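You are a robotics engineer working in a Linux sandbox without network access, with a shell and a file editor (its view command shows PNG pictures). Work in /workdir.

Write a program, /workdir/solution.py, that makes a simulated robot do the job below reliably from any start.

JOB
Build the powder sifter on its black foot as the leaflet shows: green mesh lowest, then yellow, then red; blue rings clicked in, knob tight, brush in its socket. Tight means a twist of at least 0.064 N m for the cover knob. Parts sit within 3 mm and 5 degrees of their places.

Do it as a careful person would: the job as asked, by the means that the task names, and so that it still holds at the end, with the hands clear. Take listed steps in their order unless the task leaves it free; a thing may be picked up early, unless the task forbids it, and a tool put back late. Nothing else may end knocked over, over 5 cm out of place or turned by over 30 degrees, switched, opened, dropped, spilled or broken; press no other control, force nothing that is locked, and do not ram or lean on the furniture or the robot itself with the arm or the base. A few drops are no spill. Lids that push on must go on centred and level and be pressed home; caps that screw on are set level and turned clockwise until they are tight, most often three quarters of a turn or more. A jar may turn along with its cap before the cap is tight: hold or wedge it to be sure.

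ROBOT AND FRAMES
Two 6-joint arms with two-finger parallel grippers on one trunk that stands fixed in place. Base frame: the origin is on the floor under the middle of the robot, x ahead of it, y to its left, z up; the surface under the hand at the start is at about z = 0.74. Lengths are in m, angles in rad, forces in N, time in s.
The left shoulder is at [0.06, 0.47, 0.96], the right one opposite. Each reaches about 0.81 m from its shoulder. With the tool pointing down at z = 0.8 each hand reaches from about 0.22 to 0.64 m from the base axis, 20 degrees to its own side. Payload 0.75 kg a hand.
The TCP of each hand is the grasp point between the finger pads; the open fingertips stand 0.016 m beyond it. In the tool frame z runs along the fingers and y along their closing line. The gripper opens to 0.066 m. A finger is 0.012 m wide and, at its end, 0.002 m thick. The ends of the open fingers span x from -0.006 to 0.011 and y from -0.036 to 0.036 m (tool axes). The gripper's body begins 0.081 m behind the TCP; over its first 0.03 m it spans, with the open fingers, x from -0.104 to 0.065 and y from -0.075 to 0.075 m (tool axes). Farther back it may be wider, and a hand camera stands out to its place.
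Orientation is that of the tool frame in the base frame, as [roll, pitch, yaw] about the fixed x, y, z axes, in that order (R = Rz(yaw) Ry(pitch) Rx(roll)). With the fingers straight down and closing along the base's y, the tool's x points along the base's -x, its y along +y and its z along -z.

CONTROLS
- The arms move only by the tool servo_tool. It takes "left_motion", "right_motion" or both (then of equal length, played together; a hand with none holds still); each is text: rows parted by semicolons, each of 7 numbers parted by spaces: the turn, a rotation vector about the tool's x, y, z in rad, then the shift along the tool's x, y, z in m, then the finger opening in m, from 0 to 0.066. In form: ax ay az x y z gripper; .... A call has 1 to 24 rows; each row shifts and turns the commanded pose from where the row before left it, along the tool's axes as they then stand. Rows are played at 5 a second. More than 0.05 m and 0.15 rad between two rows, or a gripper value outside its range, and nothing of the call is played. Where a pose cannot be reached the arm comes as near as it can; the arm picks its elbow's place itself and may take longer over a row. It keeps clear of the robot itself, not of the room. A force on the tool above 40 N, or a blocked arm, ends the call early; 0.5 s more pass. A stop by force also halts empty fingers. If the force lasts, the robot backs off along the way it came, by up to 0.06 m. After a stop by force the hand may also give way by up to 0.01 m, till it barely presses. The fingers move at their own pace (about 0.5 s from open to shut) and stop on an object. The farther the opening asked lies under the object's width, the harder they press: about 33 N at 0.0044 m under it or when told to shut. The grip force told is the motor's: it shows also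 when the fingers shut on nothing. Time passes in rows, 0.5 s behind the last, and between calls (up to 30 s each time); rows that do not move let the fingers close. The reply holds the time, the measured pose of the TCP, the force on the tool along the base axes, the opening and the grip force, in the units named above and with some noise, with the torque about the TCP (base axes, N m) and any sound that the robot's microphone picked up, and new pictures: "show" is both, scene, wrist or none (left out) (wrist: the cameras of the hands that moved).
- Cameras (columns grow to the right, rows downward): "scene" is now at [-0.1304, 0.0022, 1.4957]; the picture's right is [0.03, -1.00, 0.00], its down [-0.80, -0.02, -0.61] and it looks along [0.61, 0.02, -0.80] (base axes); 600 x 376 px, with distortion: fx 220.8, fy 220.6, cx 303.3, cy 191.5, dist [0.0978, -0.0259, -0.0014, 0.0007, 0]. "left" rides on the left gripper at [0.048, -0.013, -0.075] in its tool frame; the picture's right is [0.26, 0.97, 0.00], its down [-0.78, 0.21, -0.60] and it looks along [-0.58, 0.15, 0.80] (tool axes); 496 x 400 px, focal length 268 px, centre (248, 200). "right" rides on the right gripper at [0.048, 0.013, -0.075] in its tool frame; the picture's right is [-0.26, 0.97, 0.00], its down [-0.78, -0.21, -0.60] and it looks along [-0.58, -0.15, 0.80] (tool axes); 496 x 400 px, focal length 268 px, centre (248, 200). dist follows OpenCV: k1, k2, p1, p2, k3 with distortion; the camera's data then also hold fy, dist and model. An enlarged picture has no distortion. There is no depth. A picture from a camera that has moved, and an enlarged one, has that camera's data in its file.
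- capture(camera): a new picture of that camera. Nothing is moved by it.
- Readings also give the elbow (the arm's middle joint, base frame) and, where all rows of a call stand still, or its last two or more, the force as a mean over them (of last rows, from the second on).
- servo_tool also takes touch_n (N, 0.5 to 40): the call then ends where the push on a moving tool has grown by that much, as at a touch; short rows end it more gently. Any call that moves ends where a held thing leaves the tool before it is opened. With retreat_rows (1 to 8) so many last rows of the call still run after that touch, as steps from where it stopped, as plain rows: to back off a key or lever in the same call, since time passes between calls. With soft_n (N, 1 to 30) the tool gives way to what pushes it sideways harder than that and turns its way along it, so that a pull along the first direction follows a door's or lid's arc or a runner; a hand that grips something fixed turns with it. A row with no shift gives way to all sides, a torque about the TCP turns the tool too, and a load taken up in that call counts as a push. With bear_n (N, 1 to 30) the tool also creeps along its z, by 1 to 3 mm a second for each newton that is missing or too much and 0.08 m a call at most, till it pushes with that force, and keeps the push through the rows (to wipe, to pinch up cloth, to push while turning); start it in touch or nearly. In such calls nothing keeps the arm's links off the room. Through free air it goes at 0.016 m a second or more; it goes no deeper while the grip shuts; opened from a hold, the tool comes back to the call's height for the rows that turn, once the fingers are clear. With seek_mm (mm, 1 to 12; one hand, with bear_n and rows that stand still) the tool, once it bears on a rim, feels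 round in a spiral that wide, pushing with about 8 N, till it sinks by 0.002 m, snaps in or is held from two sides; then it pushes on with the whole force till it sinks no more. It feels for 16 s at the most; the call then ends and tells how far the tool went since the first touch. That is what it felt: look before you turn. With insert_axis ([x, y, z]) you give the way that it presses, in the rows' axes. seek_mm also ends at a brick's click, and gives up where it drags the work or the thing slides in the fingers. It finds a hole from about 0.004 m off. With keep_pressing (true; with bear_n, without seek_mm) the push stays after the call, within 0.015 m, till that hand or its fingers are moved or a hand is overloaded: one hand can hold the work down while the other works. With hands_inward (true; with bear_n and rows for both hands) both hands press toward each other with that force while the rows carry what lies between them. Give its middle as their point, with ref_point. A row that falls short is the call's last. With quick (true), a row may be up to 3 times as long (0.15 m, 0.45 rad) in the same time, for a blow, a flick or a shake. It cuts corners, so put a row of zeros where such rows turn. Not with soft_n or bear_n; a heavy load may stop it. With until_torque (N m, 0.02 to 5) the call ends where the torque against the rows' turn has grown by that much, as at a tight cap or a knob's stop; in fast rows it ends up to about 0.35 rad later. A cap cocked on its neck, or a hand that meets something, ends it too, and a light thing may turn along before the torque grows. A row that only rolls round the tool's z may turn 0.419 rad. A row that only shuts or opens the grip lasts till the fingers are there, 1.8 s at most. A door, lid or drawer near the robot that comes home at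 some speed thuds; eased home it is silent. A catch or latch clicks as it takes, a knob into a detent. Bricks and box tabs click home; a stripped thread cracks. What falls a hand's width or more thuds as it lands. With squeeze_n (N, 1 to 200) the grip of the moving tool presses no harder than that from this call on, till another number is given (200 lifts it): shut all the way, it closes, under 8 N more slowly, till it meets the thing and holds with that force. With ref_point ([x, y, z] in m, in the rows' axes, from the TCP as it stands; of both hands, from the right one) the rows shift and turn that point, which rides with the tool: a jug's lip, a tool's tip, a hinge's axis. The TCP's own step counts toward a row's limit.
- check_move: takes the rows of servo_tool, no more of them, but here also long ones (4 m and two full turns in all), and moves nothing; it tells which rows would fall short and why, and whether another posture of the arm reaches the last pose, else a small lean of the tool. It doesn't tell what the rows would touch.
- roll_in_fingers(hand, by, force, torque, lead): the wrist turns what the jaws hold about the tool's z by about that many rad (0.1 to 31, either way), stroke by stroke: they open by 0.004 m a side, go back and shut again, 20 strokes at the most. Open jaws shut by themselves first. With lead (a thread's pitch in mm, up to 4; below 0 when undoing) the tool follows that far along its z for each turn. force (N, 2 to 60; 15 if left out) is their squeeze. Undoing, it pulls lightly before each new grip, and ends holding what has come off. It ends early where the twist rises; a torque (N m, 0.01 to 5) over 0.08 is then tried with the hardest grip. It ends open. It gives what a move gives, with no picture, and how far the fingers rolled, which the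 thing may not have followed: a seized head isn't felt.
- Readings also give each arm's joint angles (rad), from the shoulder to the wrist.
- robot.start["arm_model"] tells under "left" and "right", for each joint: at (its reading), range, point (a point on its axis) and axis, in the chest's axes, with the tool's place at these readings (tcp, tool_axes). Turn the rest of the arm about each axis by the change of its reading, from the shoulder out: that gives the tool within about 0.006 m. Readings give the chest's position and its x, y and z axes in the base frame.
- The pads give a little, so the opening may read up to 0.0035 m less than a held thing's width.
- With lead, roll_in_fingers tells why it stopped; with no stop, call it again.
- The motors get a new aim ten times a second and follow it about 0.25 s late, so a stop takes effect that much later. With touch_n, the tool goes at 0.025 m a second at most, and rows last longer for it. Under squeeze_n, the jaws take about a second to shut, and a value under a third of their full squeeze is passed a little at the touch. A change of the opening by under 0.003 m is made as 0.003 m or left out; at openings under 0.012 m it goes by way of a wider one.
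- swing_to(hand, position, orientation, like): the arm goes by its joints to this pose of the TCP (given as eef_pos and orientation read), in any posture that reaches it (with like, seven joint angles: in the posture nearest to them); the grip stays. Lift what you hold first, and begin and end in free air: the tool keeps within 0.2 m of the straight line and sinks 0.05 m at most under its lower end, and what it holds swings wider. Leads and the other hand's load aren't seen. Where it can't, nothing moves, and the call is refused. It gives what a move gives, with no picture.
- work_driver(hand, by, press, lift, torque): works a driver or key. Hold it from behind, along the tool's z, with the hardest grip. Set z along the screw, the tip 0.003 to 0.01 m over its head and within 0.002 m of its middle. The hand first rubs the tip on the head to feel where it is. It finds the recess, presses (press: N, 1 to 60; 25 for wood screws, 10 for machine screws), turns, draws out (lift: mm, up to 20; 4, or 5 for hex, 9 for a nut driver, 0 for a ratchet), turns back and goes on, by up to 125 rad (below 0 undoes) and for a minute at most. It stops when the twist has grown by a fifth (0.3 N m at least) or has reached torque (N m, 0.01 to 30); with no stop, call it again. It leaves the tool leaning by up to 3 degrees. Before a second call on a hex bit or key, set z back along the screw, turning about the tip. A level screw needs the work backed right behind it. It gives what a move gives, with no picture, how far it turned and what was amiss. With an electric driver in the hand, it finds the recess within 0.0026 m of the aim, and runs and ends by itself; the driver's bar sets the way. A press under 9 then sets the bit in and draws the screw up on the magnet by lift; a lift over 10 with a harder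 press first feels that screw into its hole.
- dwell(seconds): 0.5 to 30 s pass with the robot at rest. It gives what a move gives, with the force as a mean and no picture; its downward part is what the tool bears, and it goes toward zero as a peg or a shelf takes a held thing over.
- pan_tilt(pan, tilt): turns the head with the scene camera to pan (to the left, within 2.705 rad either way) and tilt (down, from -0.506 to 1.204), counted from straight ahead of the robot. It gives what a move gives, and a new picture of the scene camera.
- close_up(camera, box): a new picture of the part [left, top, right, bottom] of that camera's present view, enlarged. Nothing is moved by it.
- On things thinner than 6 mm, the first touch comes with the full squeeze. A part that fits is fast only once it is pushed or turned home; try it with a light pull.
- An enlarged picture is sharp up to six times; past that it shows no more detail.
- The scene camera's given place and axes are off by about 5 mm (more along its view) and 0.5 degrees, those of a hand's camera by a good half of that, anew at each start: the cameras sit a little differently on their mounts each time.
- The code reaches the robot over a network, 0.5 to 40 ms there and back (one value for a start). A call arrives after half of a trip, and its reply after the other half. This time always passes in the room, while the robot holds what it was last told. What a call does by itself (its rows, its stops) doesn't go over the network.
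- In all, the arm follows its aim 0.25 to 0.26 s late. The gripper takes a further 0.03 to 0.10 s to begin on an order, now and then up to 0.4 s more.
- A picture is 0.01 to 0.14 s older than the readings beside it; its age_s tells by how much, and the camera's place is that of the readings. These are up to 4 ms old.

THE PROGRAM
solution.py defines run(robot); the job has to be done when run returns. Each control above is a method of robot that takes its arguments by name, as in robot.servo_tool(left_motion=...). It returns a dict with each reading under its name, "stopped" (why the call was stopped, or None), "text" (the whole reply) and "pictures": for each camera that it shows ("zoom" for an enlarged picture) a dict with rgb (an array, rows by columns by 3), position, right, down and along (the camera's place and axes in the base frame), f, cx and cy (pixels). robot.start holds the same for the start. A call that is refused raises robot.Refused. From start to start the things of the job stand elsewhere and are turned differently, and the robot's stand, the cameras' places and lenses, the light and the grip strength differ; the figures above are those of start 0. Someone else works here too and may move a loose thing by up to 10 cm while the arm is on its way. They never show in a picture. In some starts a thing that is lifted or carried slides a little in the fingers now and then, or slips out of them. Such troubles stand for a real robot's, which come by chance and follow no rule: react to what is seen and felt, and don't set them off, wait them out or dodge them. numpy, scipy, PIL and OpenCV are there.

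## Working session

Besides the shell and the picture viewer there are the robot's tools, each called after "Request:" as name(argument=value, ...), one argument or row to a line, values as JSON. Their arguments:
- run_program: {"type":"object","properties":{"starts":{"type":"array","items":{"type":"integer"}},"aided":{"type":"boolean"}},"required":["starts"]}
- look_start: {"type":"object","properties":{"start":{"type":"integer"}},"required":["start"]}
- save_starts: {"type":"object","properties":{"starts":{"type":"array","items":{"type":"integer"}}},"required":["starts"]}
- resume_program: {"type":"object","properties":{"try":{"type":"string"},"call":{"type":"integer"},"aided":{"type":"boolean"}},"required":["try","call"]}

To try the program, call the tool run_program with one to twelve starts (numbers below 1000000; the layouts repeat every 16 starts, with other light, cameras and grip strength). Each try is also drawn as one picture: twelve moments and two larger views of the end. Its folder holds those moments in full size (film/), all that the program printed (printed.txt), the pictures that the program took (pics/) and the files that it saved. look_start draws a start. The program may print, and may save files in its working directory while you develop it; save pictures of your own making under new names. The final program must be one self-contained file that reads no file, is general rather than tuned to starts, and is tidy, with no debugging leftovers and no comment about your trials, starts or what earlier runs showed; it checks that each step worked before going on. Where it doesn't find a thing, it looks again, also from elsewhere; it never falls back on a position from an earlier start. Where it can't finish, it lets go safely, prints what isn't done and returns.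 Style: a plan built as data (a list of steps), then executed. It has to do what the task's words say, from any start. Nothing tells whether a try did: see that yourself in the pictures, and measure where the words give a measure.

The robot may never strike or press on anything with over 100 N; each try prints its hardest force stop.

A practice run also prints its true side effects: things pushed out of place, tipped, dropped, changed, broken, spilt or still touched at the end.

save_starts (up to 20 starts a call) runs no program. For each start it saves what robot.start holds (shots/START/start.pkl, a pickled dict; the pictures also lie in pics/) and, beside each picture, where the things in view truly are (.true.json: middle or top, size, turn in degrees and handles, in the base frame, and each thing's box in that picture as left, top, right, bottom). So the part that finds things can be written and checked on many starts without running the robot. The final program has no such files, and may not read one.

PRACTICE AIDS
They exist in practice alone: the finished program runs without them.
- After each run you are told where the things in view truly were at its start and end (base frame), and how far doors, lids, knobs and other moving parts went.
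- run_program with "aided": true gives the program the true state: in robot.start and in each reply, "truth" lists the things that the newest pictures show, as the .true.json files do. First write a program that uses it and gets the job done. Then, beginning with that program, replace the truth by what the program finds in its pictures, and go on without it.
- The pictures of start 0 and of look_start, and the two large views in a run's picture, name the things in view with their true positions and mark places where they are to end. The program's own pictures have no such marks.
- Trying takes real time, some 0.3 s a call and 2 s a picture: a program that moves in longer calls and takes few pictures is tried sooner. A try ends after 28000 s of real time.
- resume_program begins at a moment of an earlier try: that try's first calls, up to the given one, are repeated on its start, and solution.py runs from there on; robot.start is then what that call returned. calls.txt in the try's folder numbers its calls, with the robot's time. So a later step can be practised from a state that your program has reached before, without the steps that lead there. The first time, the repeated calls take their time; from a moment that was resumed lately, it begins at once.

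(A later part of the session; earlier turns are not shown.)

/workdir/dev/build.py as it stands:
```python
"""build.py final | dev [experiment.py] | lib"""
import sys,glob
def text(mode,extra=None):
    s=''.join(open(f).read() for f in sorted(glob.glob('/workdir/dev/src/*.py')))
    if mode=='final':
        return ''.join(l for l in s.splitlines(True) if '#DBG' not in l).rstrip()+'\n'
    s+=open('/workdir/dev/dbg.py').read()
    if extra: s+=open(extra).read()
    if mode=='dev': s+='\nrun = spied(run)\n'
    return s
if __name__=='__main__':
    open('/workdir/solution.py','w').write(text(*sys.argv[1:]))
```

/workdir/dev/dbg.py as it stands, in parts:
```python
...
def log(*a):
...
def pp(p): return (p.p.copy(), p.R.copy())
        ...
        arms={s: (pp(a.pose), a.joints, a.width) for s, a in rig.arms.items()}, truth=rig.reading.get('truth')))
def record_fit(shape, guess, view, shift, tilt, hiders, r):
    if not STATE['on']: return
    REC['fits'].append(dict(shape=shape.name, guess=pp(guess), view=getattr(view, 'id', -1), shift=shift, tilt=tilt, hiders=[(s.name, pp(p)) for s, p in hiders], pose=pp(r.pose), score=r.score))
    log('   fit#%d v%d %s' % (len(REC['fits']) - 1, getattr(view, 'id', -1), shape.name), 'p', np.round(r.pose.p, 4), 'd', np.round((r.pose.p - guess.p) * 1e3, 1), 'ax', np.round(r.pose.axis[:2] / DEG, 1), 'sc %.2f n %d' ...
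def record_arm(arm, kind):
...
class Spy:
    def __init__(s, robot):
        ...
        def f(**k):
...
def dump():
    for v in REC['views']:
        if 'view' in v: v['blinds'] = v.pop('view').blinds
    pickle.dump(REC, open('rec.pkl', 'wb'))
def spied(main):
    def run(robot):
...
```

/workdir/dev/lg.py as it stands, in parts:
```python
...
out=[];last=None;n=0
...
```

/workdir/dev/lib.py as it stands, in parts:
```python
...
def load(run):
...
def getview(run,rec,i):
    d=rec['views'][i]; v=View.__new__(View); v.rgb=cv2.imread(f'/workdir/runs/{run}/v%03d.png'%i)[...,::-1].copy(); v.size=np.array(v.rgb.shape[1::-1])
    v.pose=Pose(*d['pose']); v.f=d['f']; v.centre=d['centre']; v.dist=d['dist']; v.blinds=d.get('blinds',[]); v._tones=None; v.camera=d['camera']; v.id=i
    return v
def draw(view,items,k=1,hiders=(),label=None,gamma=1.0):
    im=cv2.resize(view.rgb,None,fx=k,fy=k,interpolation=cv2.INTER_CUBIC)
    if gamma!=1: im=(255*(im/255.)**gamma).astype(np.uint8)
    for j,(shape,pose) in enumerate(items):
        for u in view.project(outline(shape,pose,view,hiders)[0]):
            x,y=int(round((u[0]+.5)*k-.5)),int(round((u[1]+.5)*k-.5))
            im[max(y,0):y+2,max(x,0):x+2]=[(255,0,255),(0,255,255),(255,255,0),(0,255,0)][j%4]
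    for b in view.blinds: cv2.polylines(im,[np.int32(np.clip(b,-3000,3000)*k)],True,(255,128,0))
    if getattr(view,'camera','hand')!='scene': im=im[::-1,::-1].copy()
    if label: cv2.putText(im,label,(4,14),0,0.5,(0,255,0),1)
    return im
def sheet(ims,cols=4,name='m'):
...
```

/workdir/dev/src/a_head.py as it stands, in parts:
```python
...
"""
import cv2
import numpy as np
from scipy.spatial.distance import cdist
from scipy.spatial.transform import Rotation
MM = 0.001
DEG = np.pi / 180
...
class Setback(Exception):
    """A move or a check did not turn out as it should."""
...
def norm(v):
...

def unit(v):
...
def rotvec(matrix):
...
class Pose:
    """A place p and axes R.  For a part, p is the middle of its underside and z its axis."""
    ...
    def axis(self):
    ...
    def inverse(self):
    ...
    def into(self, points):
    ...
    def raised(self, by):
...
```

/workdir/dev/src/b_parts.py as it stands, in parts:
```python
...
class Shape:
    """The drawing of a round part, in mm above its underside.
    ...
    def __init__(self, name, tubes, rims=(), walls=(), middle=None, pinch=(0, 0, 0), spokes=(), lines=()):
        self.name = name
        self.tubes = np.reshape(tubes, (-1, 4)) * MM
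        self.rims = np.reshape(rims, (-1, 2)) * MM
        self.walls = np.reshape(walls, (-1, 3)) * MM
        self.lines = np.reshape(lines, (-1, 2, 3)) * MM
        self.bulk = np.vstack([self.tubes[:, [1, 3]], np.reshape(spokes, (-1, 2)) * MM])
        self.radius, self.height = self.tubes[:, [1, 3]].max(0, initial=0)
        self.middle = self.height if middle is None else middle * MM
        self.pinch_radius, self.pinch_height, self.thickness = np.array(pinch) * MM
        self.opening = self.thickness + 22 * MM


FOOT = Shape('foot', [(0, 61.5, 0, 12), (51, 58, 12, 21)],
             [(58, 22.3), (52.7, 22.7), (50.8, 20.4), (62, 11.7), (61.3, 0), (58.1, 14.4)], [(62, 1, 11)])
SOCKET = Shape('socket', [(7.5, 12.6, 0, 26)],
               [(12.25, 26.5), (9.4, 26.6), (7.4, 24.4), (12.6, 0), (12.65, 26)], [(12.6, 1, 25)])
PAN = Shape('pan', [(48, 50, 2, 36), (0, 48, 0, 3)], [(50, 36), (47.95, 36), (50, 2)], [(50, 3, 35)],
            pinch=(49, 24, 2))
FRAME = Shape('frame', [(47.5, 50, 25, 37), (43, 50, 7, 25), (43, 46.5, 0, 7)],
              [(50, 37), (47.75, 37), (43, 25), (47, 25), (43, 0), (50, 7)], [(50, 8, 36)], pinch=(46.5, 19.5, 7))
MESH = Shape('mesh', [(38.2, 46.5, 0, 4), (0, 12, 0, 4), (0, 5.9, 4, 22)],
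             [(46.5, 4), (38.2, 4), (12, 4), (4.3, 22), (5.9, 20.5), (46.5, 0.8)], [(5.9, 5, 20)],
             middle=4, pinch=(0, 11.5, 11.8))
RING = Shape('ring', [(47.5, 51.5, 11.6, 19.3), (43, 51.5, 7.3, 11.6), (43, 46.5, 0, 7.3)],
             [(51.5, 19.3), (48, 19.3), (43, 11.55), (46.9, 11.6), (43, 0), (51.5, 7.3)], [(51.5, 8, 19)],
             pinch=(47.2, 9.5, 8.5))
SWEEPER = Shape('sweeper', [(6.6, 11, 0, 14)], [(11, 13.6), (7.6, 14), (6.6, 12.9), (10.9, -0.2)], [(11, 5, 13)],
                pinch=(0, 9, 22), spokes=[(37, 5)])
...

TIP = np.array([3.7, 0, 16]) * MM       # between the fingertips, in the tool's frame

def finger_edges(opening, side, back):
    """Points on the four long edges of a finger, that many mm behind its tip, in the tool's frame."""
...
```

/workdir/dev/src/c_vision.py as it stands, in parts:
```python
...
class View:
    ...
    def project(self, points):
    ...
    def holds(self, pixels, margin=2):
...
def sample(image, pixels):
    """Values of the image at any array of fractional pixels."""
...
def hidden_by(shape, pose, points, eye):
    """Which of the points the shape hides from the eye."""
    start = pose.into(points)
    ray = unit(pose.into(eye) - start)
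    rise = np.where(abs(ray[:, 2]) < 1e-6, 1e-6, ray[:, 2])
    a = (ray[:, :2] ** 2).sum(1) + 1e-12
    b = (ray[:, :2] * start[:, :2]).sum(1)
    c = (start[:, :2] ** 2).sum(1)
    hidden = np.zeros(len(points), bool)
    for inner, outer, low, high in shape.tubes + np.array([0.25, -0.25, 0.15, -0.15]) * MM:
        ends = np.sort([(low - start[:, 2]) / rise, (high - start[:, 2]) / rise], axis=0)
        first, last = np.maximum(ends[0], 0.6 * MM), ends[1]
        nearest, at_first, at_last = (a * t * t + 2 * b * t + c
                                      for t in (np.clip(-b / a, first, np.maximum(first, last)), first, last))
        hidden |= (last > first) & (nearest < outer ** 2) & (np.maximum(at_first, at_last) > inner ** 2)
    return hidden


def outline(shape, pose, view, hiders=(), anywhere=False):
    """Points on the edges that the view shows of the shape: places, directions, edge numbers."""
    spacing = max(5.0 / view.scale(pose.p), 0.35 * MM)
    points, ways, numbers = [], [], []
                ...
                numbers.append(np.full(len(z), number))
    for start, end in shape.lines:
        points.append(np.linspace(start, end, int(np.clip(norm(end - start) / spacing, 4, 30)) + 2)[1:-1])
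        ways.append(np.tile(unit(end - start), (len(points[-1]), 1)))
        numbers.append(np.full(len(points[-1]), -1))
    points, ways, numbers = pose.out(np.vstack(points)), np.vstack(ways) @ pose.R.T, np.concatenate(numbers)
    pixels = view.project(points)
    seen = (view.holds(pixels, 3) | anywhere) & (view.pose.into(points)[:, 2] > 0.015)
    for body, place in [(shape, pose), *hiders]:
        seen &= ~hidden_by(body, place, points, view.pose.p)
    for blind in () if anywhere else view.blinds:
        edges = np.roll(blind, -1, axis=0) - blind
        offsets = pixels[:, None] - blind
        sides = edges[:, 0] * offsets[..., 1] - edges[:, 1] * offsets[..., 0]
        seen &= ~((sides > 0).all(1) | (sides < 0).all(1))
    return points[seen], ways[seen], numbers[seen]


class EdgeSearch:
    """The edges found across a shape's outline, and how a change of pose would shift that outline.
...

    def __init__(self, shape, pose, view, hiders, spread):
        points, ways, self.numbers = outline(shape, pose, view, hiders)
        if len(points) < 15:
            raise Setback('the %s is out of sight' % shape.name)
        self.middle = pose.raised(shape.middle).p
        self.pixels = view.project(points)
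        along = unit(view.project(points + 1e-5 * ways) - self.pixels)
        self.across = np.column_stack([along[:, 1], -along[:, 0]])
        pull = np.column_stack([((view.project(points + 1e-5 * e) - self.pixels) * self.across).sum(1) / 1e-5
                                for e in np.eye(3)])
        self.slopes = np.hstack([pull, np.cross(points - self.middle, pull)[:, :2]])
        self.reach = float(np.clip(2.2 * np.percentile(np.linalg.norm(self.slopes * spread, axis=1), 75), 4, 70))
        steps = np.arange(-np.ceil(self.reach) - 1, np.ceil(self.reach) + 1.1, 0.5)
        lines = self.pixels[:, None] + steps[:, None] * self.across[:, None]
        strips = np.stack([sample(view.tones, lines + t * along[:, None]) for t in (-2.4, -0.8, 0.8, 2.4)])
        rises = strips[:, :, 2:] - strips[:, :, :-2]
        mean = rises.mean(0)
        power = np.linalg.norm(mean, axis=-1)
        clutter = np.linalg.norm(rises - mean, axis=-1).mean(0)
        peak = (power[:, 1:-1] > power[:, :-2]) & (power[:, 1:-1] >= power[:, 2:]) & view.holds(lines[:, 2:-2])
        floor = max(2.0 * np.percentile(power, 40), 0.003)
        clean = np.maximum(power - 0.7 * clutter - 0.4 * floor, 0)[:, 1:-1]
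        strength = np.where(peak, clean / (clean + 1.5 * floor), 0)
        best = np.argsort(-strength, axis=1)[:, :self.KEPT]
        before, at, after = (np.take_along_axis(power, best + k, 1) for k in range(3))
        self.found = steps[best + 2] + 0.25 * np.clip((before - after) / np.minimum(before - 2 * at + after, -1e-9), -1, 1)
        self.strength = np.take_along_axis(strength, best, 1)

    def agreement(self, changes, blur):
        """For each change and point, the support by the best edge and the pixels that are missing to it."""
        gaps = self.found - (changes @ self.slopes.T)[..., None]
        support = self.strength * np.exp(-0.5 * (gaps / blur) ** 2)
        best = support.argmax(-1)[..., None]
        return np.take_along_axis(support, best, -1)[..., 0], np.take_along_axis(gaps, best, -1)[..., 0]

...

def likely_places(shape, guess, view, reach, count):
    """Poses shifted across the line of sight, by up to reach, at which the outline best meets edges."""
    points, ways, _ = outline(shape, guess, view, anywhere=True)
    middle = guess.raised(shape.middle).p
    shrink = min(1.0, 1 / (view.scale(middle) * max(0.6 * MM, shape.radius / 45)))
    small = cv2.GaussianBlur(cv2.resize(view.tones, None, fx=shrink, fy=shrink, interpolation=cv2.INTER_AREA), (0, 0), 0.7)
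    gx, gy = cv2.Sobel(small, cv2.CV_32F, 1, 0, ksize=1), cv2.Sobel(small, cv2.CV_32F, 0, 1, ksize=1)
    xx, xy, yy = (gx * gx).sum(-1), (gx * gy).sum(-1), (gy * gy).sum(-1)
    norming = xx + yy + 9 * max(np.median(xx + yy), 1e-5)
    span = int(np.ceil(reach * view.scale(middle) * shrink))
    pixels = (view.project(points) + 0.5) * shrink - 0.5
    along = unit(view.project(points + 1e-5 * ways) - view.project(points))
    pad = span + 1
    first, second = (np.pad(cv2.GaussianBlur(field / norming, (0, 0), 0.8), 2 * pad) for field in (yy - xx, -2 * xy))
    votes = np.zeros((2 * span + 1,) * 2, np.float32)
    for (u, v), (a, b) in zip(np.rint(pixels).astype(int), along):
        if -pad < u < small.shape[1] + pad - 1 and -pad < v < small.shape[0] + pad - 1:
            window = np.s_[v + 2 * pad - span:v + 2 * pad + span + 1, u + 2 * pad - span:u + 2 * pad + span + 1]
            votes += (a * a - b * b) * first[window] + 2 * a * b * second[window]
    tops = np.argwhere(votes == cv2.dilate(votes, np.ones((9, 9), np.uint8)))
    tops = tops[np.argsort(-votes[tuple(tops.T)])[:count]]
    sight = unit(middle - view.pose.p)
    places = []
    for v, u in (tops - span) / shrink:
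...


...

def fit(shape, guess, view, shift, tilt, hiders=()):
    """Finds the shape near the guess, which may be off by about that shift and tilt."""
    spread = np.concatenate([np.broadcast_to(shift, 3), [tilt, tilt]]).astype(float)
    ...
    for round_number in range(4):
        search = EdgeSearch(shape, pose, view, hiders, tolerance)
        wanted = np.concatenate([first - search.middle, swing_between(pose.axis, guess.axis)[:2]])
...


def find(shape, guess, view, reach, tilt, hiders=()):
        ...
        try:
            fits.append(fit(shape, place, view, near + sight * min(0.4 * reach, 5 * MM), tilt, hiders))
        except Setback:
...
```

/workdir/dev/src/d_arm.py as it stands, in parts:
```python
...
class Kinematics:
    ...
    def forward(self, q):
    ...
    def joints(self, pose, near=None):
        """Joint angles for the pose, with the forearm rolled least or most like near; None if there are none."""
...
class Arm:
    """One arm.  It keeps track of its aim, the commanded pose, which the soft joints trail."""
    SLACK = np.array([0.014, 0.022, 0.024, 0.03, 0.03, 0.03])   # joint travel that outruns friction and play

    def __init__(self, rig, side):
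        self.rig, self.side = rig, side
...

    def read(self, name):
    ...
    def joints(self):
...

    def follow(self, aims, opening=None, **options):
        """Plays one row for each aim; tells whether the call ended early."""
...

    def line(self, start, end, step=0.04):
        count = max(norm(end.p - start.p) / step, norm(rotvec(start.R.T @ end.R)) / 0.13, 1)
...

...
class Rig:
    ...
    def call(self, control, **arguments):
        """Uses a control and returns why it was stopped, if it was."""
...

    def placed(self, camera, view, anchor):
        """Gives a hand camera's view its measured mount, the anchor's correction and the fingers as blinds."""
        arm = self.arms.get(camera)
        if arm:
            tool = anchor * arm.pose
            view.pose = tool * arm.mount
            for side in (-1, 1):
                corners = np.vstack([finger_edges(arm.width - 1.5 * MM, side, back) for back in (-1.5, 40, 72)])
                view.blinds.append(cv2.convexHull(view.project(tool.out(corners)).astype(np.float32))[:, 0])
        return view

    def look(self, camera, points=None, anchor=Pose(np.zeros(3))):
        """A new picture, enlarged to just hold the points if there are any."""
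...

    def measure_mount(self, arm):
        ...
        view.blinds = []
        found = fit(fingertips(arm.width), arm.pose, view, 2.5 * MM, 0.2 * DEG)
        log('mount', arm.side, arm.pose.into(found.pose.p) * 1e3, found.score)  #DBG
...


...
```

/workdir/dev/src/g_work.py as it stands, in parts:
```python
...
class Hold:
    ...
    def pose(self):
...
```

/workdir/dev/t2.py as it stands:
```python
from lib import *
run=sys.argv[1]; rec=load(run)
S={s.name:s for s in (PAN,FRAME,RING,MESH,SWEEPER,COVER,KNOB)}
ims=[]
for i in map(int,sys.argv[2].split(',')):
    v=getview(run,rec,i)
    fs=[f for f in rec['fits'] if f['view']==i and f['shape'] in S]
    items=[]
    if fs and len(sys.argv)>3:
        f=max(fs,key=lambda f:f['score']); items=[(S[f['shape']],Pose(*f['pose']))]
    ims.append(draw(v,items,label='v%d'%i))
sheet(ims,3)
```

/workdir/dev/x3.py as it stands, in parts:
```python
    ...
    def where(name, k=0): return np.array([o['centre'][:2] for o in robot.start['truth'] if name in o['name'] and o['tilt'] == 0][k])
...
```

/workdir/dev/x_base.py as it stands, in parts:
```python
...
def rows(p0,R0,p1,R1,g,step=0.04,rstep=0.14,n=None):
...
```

```bash
cd /workdir/dev; python t2.py 011_start6 44,47,50,51,57,58; python - <<'EOF'
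from lib import *
r=load('011_start6')
for a in r['arm']:
    if 116<=a['call']<=137: 
        P=Pose(*a['pose']);A=Pose(*a['aim'])
        print(a['call'],P.p*1e3,A.p[2]*1e3,'dq',(a['q']-a['qa'])/DEG,a['force'],'%.4f'%a['width'])
EOF
```

```text
116 [524.6 -37.  860.3] 865.7372725564281 dq [-0.0201  0.5022 -0.065  -0.1866  0.3832 -0.0692] [1.1 1.7 3.5] 0.0068
118 [524.7 -36.9 857.5] 863.2372725564283 dq [-0.0201  0.4905 -0.1045 -0.2629  0.4837  0.0366] [0.6 1.7 2.9] 0.0068
120 [524.6 -37.  855.3] 860.7372725564283 dq [-0.0201  0.5332 -0.1961 -0.2828  0.4099  0.0285] [2.1 0.9 3.1] 0.0068
122 [524.6 -36.9 852.5] 858.2372725564284 dq [-0.0201  0.5156 -0.2251 -0.2462  0.5629 -0.0938] [0.5 0.7 4.7] 0.0068
124 [524.9 -36.4 852.3] 855.7372725564284 dq [-0.0201  0.4378 -0.3634 -0.2103  0.599  -0.0436] [-3.  -1.6  5.7] 0.0068
126 [525.4 -35.4 852. ] 853.2372725564285 dq [-0.0201  0.2425 -0.382  -0.118   0.4035 -0.3366] [1.5 1.  7.6] 0.0068
128 [525.7 -34.9 851.9] 850.7372725564285 dq [-0.0201  0.0444 -0.3953 -0.0838  0.5494 -0.3426] [0.8 0.3 8.5] 0.0068
130 [526.1 -34.7 851.1] 848.2372725564286 dq [-0.0201 -0.1565 -0.3462  0.0642  0.2346 -0.3481] [ 0.9  1.  11.5] 0.0068
132 [526.3 -34.5 851.1] 845.7372725564286 dq [-0.0201 -0.2457 -0.3493 -0.0179  0.433  -0.2384] [ 0.1 -0.4 12.3] 0.0068
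134 [527.6 -34.5 851. ] 843.2372725564287 dq [-0.0774 -0.4522 -0.4619 -0.0434  0.3427 -0.3   ] [-3.2 -4.  12.9] 0.0068
136 [527.7 -34.5 850.9] 845.0 dq [-0.0774 -0.3063 -0.3831  0.0151  0.1238 -0.4924] [-2. -3. 11.] 0.0068
137 [528.2 -33.7 851.9] 845.0 dq [-0.0774 -0.3063 -0.3831  0.3589 -0.1626 -1.1227] [2.7 2.4 1.3] 0.0208
```

View /workdir/pics/m.png

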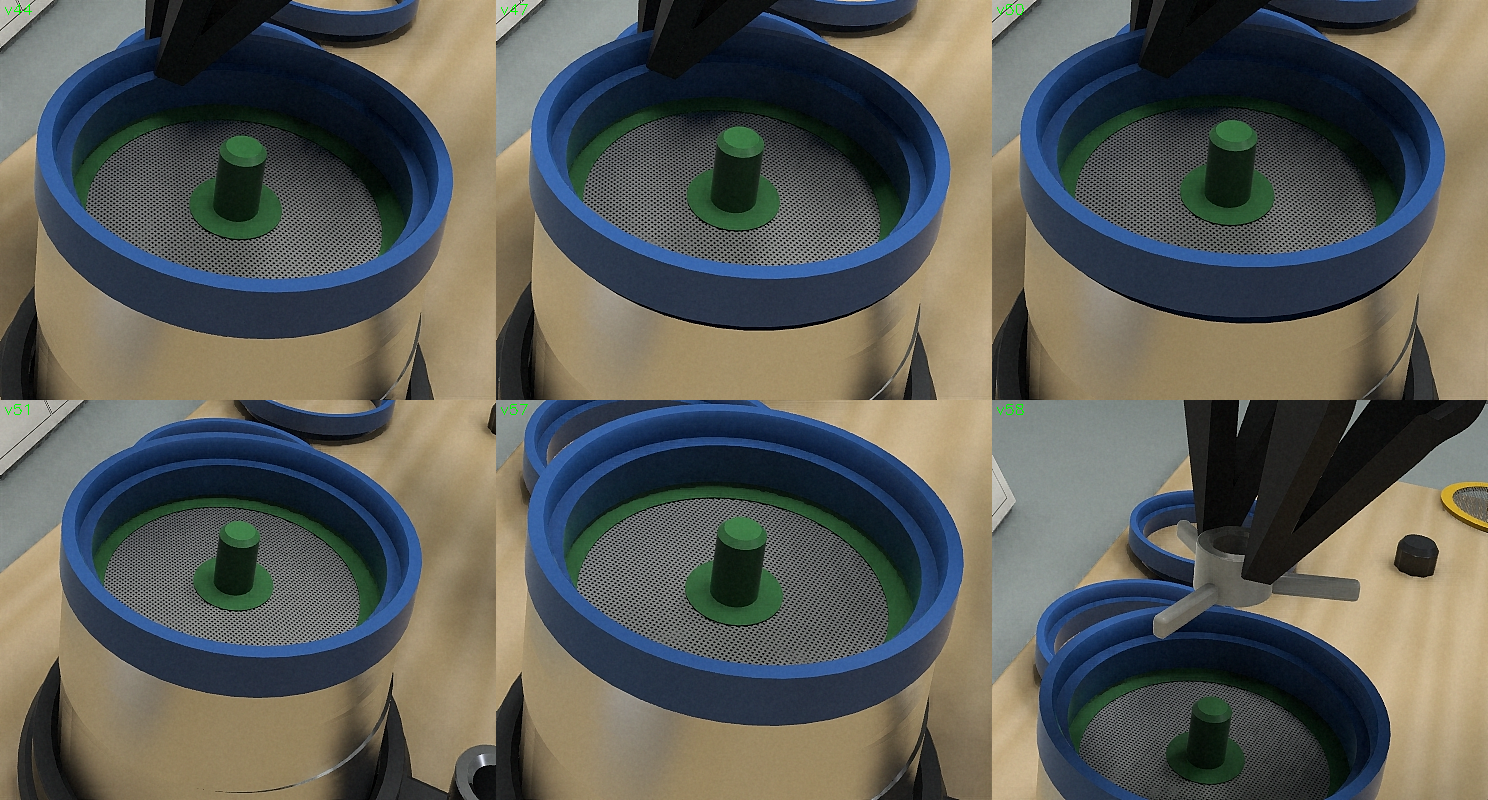

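```bash
cd /workdir/dev; python - <<'EOF'
from lib import *
run='011_start6'; r=load(run)
ims=[]
for i in (44,45,47,49,50,51):
    v=getview(run,r,i)
    ring=Pose(*max([f for f in r['fits'] if f['view']==i],key=lambda f:f['score'])['pose'])
    m=fit(MESH,Pose([.4944,-.0095,.8195]),v,1.5*MM,1.5*DEG,[(RING,ring)])
    print(i,'ring',ring.p*1e3,ring.axis[:2]/DEG,'mesh',m.pose.p*1e3,m.pose.axis[:2]/DEG,'%.2f'%m.score)
v=getview(run,r,50)
ims=[cv2.resize(draw(getview(run,r,i),[])[200:400,:],None,fx=1.5,fy=1.5,interpolation=cv2.INTER_CUBIC) for i in (41,42,43,44)]
sheet(ims,2)
EOF
grep -c . /workdir/runs/011_start6/calls.txt; grep -i -E "sound|click|hear" -r /workdir/runs/011_start6/*.txt | head; ls /workdir/start0 /workdir/pics | head -40
```

```text
44 ring [493.6199  -9.821  826.4941] [-0.0963 -0.0484] mesh [494.6888 -11.0112 819.1111] [ 0.1628 -0.3742] 0.43
45 ring [493.6993  -9.4609 826.5417] [ 0.1612 -0.2849] mesh [494.6664 -11.0367 819.0948] [ 0.2238 -0.5489] 0.43
47 ring [494.0432  -8.9328 826.892 ] [ 0.6971 -0.8275] mesh [494.9401 -10.5426 819.2005] [ 0.4467 -0.6071] 0.43
49 ring [494.7436  -8.407  826.7656] [ 1.6099 -1.2282] mesh [495.8563 -10.1979 819.1509] [ 0.5041 -0.43  ] 0.44
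50 ring [495.8735  -8.37   827.5394] [ 2.596  -1.3204] mesh [496.8061 -10.0256 820.0046] [ 1.4517 -0.5713] 0.46
51 ring [494.3543  -9.5564 826.552 ] [-0.1139  0.0486] mesh [495.8035 -11.0361 819.0419] [ 0.0898 -0.4186] 0.45
160
/workdir/pics:
m.png
m1.png

/workdir/start0:
pics
```

View /workdir/pics/m.png

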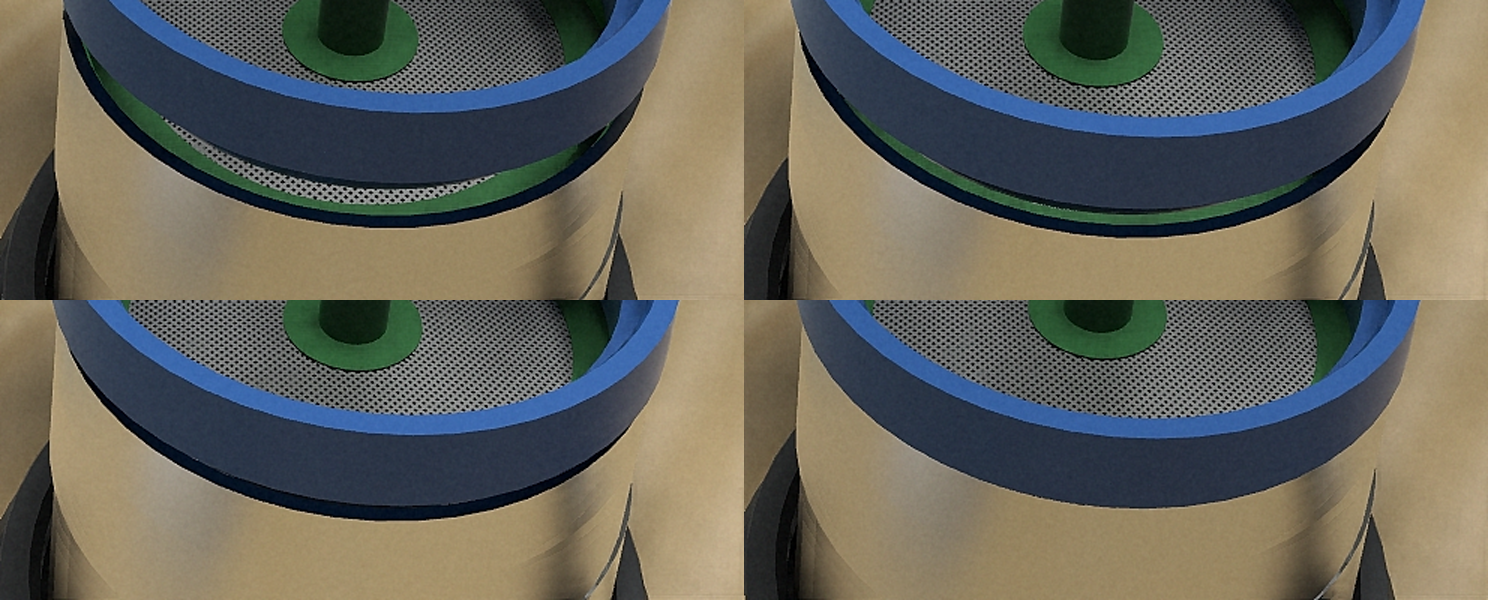

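```bash
cd /workdir/dev
python - <<'EOF'
def sub(p,a,b,n=1):
    s=open(p).read(); assert s.count(a)>=1,(p,a); open(p,'w').write(s.replace(a,b))
sub('src/a_head.py','import cv2\nimport numpy as np\n','import copy\n\nimport cv2\nimport numpy as np\nfrom scipy.spatial import ConvexHull\n')
p='src/b_parts.py'
sub(p,'''        self.opening = self.thickness + 22 * MM
''','''        self.opening = self.thickness + 22 * MM
        self.hulls = []

    def in_fingers(self, tool, opening):
        """This shape with the fingers of a tool at that pose in its frame, which hide some of it."""
        both = copy.copy(self)
        for side in (-1, 1):
            corners = np.vstack([finger_edges(opening, side, back) for back in (0, 40, 72)])
            both.hulls = both.hulls + [ConvexHull(tool.out(corners)).equations - [0, 0, 0, 0.8 * MM]]
        return both
''')
sub(p,'''TIP = np.array''','''NOTHING = Shape('nothing', [])
HERE = Pose(np.zeros(3))
TIP = np.array''')
p='src/c_vision.py'
sub(p,'''    start = pose.into(points)
    ray = unit(pose.into(eye) - start)
''','''    start, eye = pose.into(points), pose.into(eye)
    ray = unit(eye - start)
''')
sub(p,'''(np.maximum(at_first, at_last) > inner ** 2)
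''','''(np.maximum(at_first, at_last) > inner ** 2)
    for faces in shape.hulls:
        at_start, at_eye = start @ faces[:, :3].T + faces[:, 3], faces[:, :3] @ eye + faces[:, 3]
        crossing = at_start / (at_start - at_eye + 1e-12)
        hidden |= (np.where(at_start > at_eye, crossing, 0).max(1, initial=0)
                   < np.where(at_start > at_eye, 1, crossing).min(1, initial=1))
''')
sub(p,'''    for body, place in [(shape, pose), *hiders]:
        seen &= ~hidden_by(body, place, points, view.pose.p)
    for blind in () if anywhere else view.blinds:
        edges = np.roll(blind, -1, axis=0) - blind
        offsets = pixels[:, None] - blind
        sides = edges[:, 0] * offsets[..., 1] - edges[:, 1] * offsets[..., 0]
        seen &= ~((sides > 0).all(1) | (sides < 0).all(1))
''','''    for body, place in [(shape, pose), *hiders, *(() if anywhere else view.blinds)]:
        seen &= ~hidden_by(body, place, points, view.pose.p)
''')
s=open(p).read()
a=s.index('    def __init__(self, shape, pose, view, hiders, spread):'); b=s.index('    def agreement(')
s=s[:a]+'''    def __init__(self, shape, pose, views, hiders, spread):
        self.middle = pose.raised(shape.middle).p
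        self.reach = 4.0
        scans = [self.scan(shape, pose, view, hiders, spread) for view in views]
        self.slopes, self.found, self.strength = (np.vstack(rows) for rows in zip(*scans))

    def scan(self, shape, pose, view, hiders, spread):
        points, ways, numbers = outline(shape, pose, view, hiders)
        if len(points) < 15:
            raise Setback('the %s is out of sight' % shape.name)
        pixels = view.project(points)
        along = unit(view.project(points + 1e-5 * ways) - pixels)
        across = np.column_stack([along[:, 1], -along[:, 0]])
        self.numbers, self.pixels, self.across = numbers, pixels, across  #DBG
        pull = np.column_stack([((view.project(points + 1e-5 * e) - pixels) * across).sum(1) / 1e-5 for e in np.eye(3)])
        slopes = np.hstack([pull, np.cross(points - self.middle, pull)[:, :2]])
        reach = np.ceil(np.clip(2.2 * np.percentile(np.linalg.norm(slopes * spread, axis=1), 75), 4, 70))
        self.reach = max(self.reach, reach)
        steps = np.arange(-reach - 1, reach + 1.1, 0.5)
        lines = pixels[:, None] + steps[:, None] * across[:, None]
        strips = np.stack([sample(view.tones, lines + t * along[:, None]) for t in (-2.4, -0.8, 0.8, 2.4)])
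        rises = strips[:, :, 2:] - strips[:, :, :-2]
        mean = rises.mean(0)
        power = np.linalg.norm(mean, axis=-1)
        clutter = np.linalg.norm(rises - mean, axis=-1).mean(0)
        peak = (power[:, 1:-1] > power[:, :-2]) & (power[:, 1:-1] >= power[:, 2:]) & view.holds(lines[:, 2:-2])
        floor = max(2.0 * np.percentile(power, 40), 0.003)
        clean = np.maximum(power - 0.7 * clutter - 0.4 * floor, 0)[:, 1:-1]
        strength = np.where(peak, clean / (clean + 1.5 * floor), 0)
        best = np.argsort(-strength, axis=1)[:, :self.KEPT]
        before, at, after = (np.take_along_axis(power, best + k, 1) for k in range(3))
        between = np.clip((before - after) / np.minimum(before - 2 * at + after, -1e-9), -1, 1)
        return slopes, steps[best + 2] + 0.25 * between, np.take_along_axis(strength, best, 1)

'''+s[b:]
s=s.replace('''def fit(shape, guess, view, shift, tilt, hiders=()):
    """Finds the shape near the guess, which may''','''def fit(shape, guess, views, shift, tilt, hiders=()):
    """Finds the shape in the views near the guess, which may''').replace('EdgeSearch(shape, pose, view, hiders, tolerance)','EdgeSearch(shape, pose, views, hiders, tolerance)').replace('record_fit(shape, guess, view,','record_fit(shape, guess, views[-1],').replace('fit(shape, place, view, near','fit(shape, place, [view], near')
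s=s.replace('''def likely_places(shape, guess, view, reach, count):''','''def likely_places(shape, guess, view, reach, count, hiders=()):''').replace("outline(shape, guess, view, anywhere=True)","outline(shape, guess, view, hiders, anywhere=True)")
open(p,'w').write(s)
p='src/d_arm.py'
s=open(p).read()
a=s.index('    def placed('); b=s.index('    def look(')
s=s[:a]+'''    def placed(self, camera, view, anchor):
        """Gives a hand camera's view its measured mount, the anchor's correction and the fingers as blinds."""
        arm = self.arms.get(camera)
        if arm:
            tool = anchor * arm.pose
            view.pose = tool * arm.mount
            view.blinds = [(NOTHING.in_fingers(HERE, arm.width), tool)]
        return view

'''+s[b:]
s=s.replace('anchor=Pose(np.zeros(3))','anchor=HERE').replace('arm.pose, view, 2.5','arm.pose, [view], 2.5')
a=s.index('    def follow('); b=s.index('    def line(')
s=s[:a]+'''    def rows(self, aims, opening=None):
        """The rows that take the aim through these aims."""
        self.opening = self.opening if opening is None else opening
        steps = [start.inverse() * end for start, end in zip([self.aim] + aims, aims)]
        self.aim = aims[-1]
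        return '; '.join(' '.join('%.6f' % v for v in (*rotvec(step.R), *step.p, self.opening)) for step in steps)

    def follow(self, aims, opening=None, **options):
        """Plays one row for each aim; tells whether it ended early."""
        return any(self.rig.move({self: aims[first:first + 24]}, opening, **options) for first in range(0, len(aims), 24))

    def pressing(self, aim, force):
        """The aim at which fingertips that just touch at the given one press straight down with the force."""
        q = self.model.joints(aim, self.joints)
        if q is None:
            raise Setback('out of reach')
        levers = np.array([self.model.forward(q + 1e-4 * e).out(TIP)[2] - aim.out(TIP)[2] for e in np.eye(6)]) / 1e-4
        return self.model.forward(q - force * levers / self.STIFFNESS)

'''+s[b:]
s=s.replace('''outruns friction and play
''','''outruns friction and play
    STIFFNESS = np.array([100, 400, 330, 30, 55, 30])           # N m for each rad that a joint trails
''')
s=s.replace('''    def placed(''','''    def move(self, paths, opening=None, **options):
        """Plays the aims of one or both arms together; returns why that ended early, if it did."""
        before = {arm: (arm.aim, arm.opening) for arm in paths}
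        try:
            stopped = self.call('servo_tool', **options,
                                **{arm.side + '_motion': arm.rows(aims, opening) for arm, aims in paths.items()})
        except Setback:
            for arm in paths:
                arm.aim, arm.opening = before[arm]
            raise
        for arm in paths:
            record_arm(arm, 'servo')  #DBG
            if stopped:
                arm.aim = arm.pose
        return stopped

    def placed(''')
open(p,'w').write(s)
sub('lib.py',"    for b in view.blinds: cv2.polylines(im,[np.int32(np.clip(b,-3000,3000)*k)],True,(255,128,0))\n","")
sub('lib.py',"v.blinds=d.get('blinds',[])","v.blinds=[(NOTHING.in_fingers(HERE,d['arms'][d['camera']][2]),Pose(*d['tool']))] if 'tool' in d else []")
sub('dbg.py',"        if 'view' in v: v['blinds'] = v.pop('view').blinds","        if 'view' in v:\n            b = v.pop('view').blinds\n            if b: v['tool'] = pp(b[0][1])")
EOF
python - <<'EOF'
import sys; sys.path.insert(0,'/workdir/dev')
from lib import *
run='011_start6'; r=load(run)
v=getview(run,r,58)
f=[f for f in r['fits'] if f['view']==58]
d=r['views'][58]; tool=Pose(*d['arms']['right'][0])
a=[x for x in r['arm'] if x['call']==152][0]; part=Pose(*[g for g in r['fits'] if g['view']==55][-1]['pose'])
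part=Pose(*max([g for g in r['fits'] if g['view']==55],key=lambda g:g['score'])['pose'])
grasp=part.inverse()*Pose(*a['pose'])
held=SWEEPER.in_fingers(grasp,0.0205)
guess=tool*grasp.inverse()
g=Pose([.488,-.005,.861],guess.R)
ims=[]
for pl in likely_places(held,g,v,0.03,4):
    x=fit(held,pl,[v],3*MM,4*DEG); print(x.pose.p,x.pose.axis[:2]/DEG,x.score,x.count,x.error)
    ims.append(draw(v,[(held,x.pose)],k=2)[0:500,200:800])
sheet(ims,2)
EOF
```

```text
[ 0.5119 -0.0149  0.8834] [1.026  1.0955] 0.21917574899351178 74 [0.0007 0.0022 0.0012 0.0257 0.0312]
[ 0.4926 -0.0126  0.8818] [-0.3278  0.1388] 0.445617407967934 81 [0.0004 0.0016 0.0009 0.0126 0.0154]
[ 0.4933 -0.0047  0.8608] [ 0.2602 -2.0748] 0.21342987691547652 81 [0.0005 0.0018 0.0012 0.0172 0.0346]
[ 0.4882 -0.0053  0.8608] [ 2.1194 -2.366 ] 0.23392790961730542 81 [0.0004 0.0017 0.0011 0.0152 0.0343]
```

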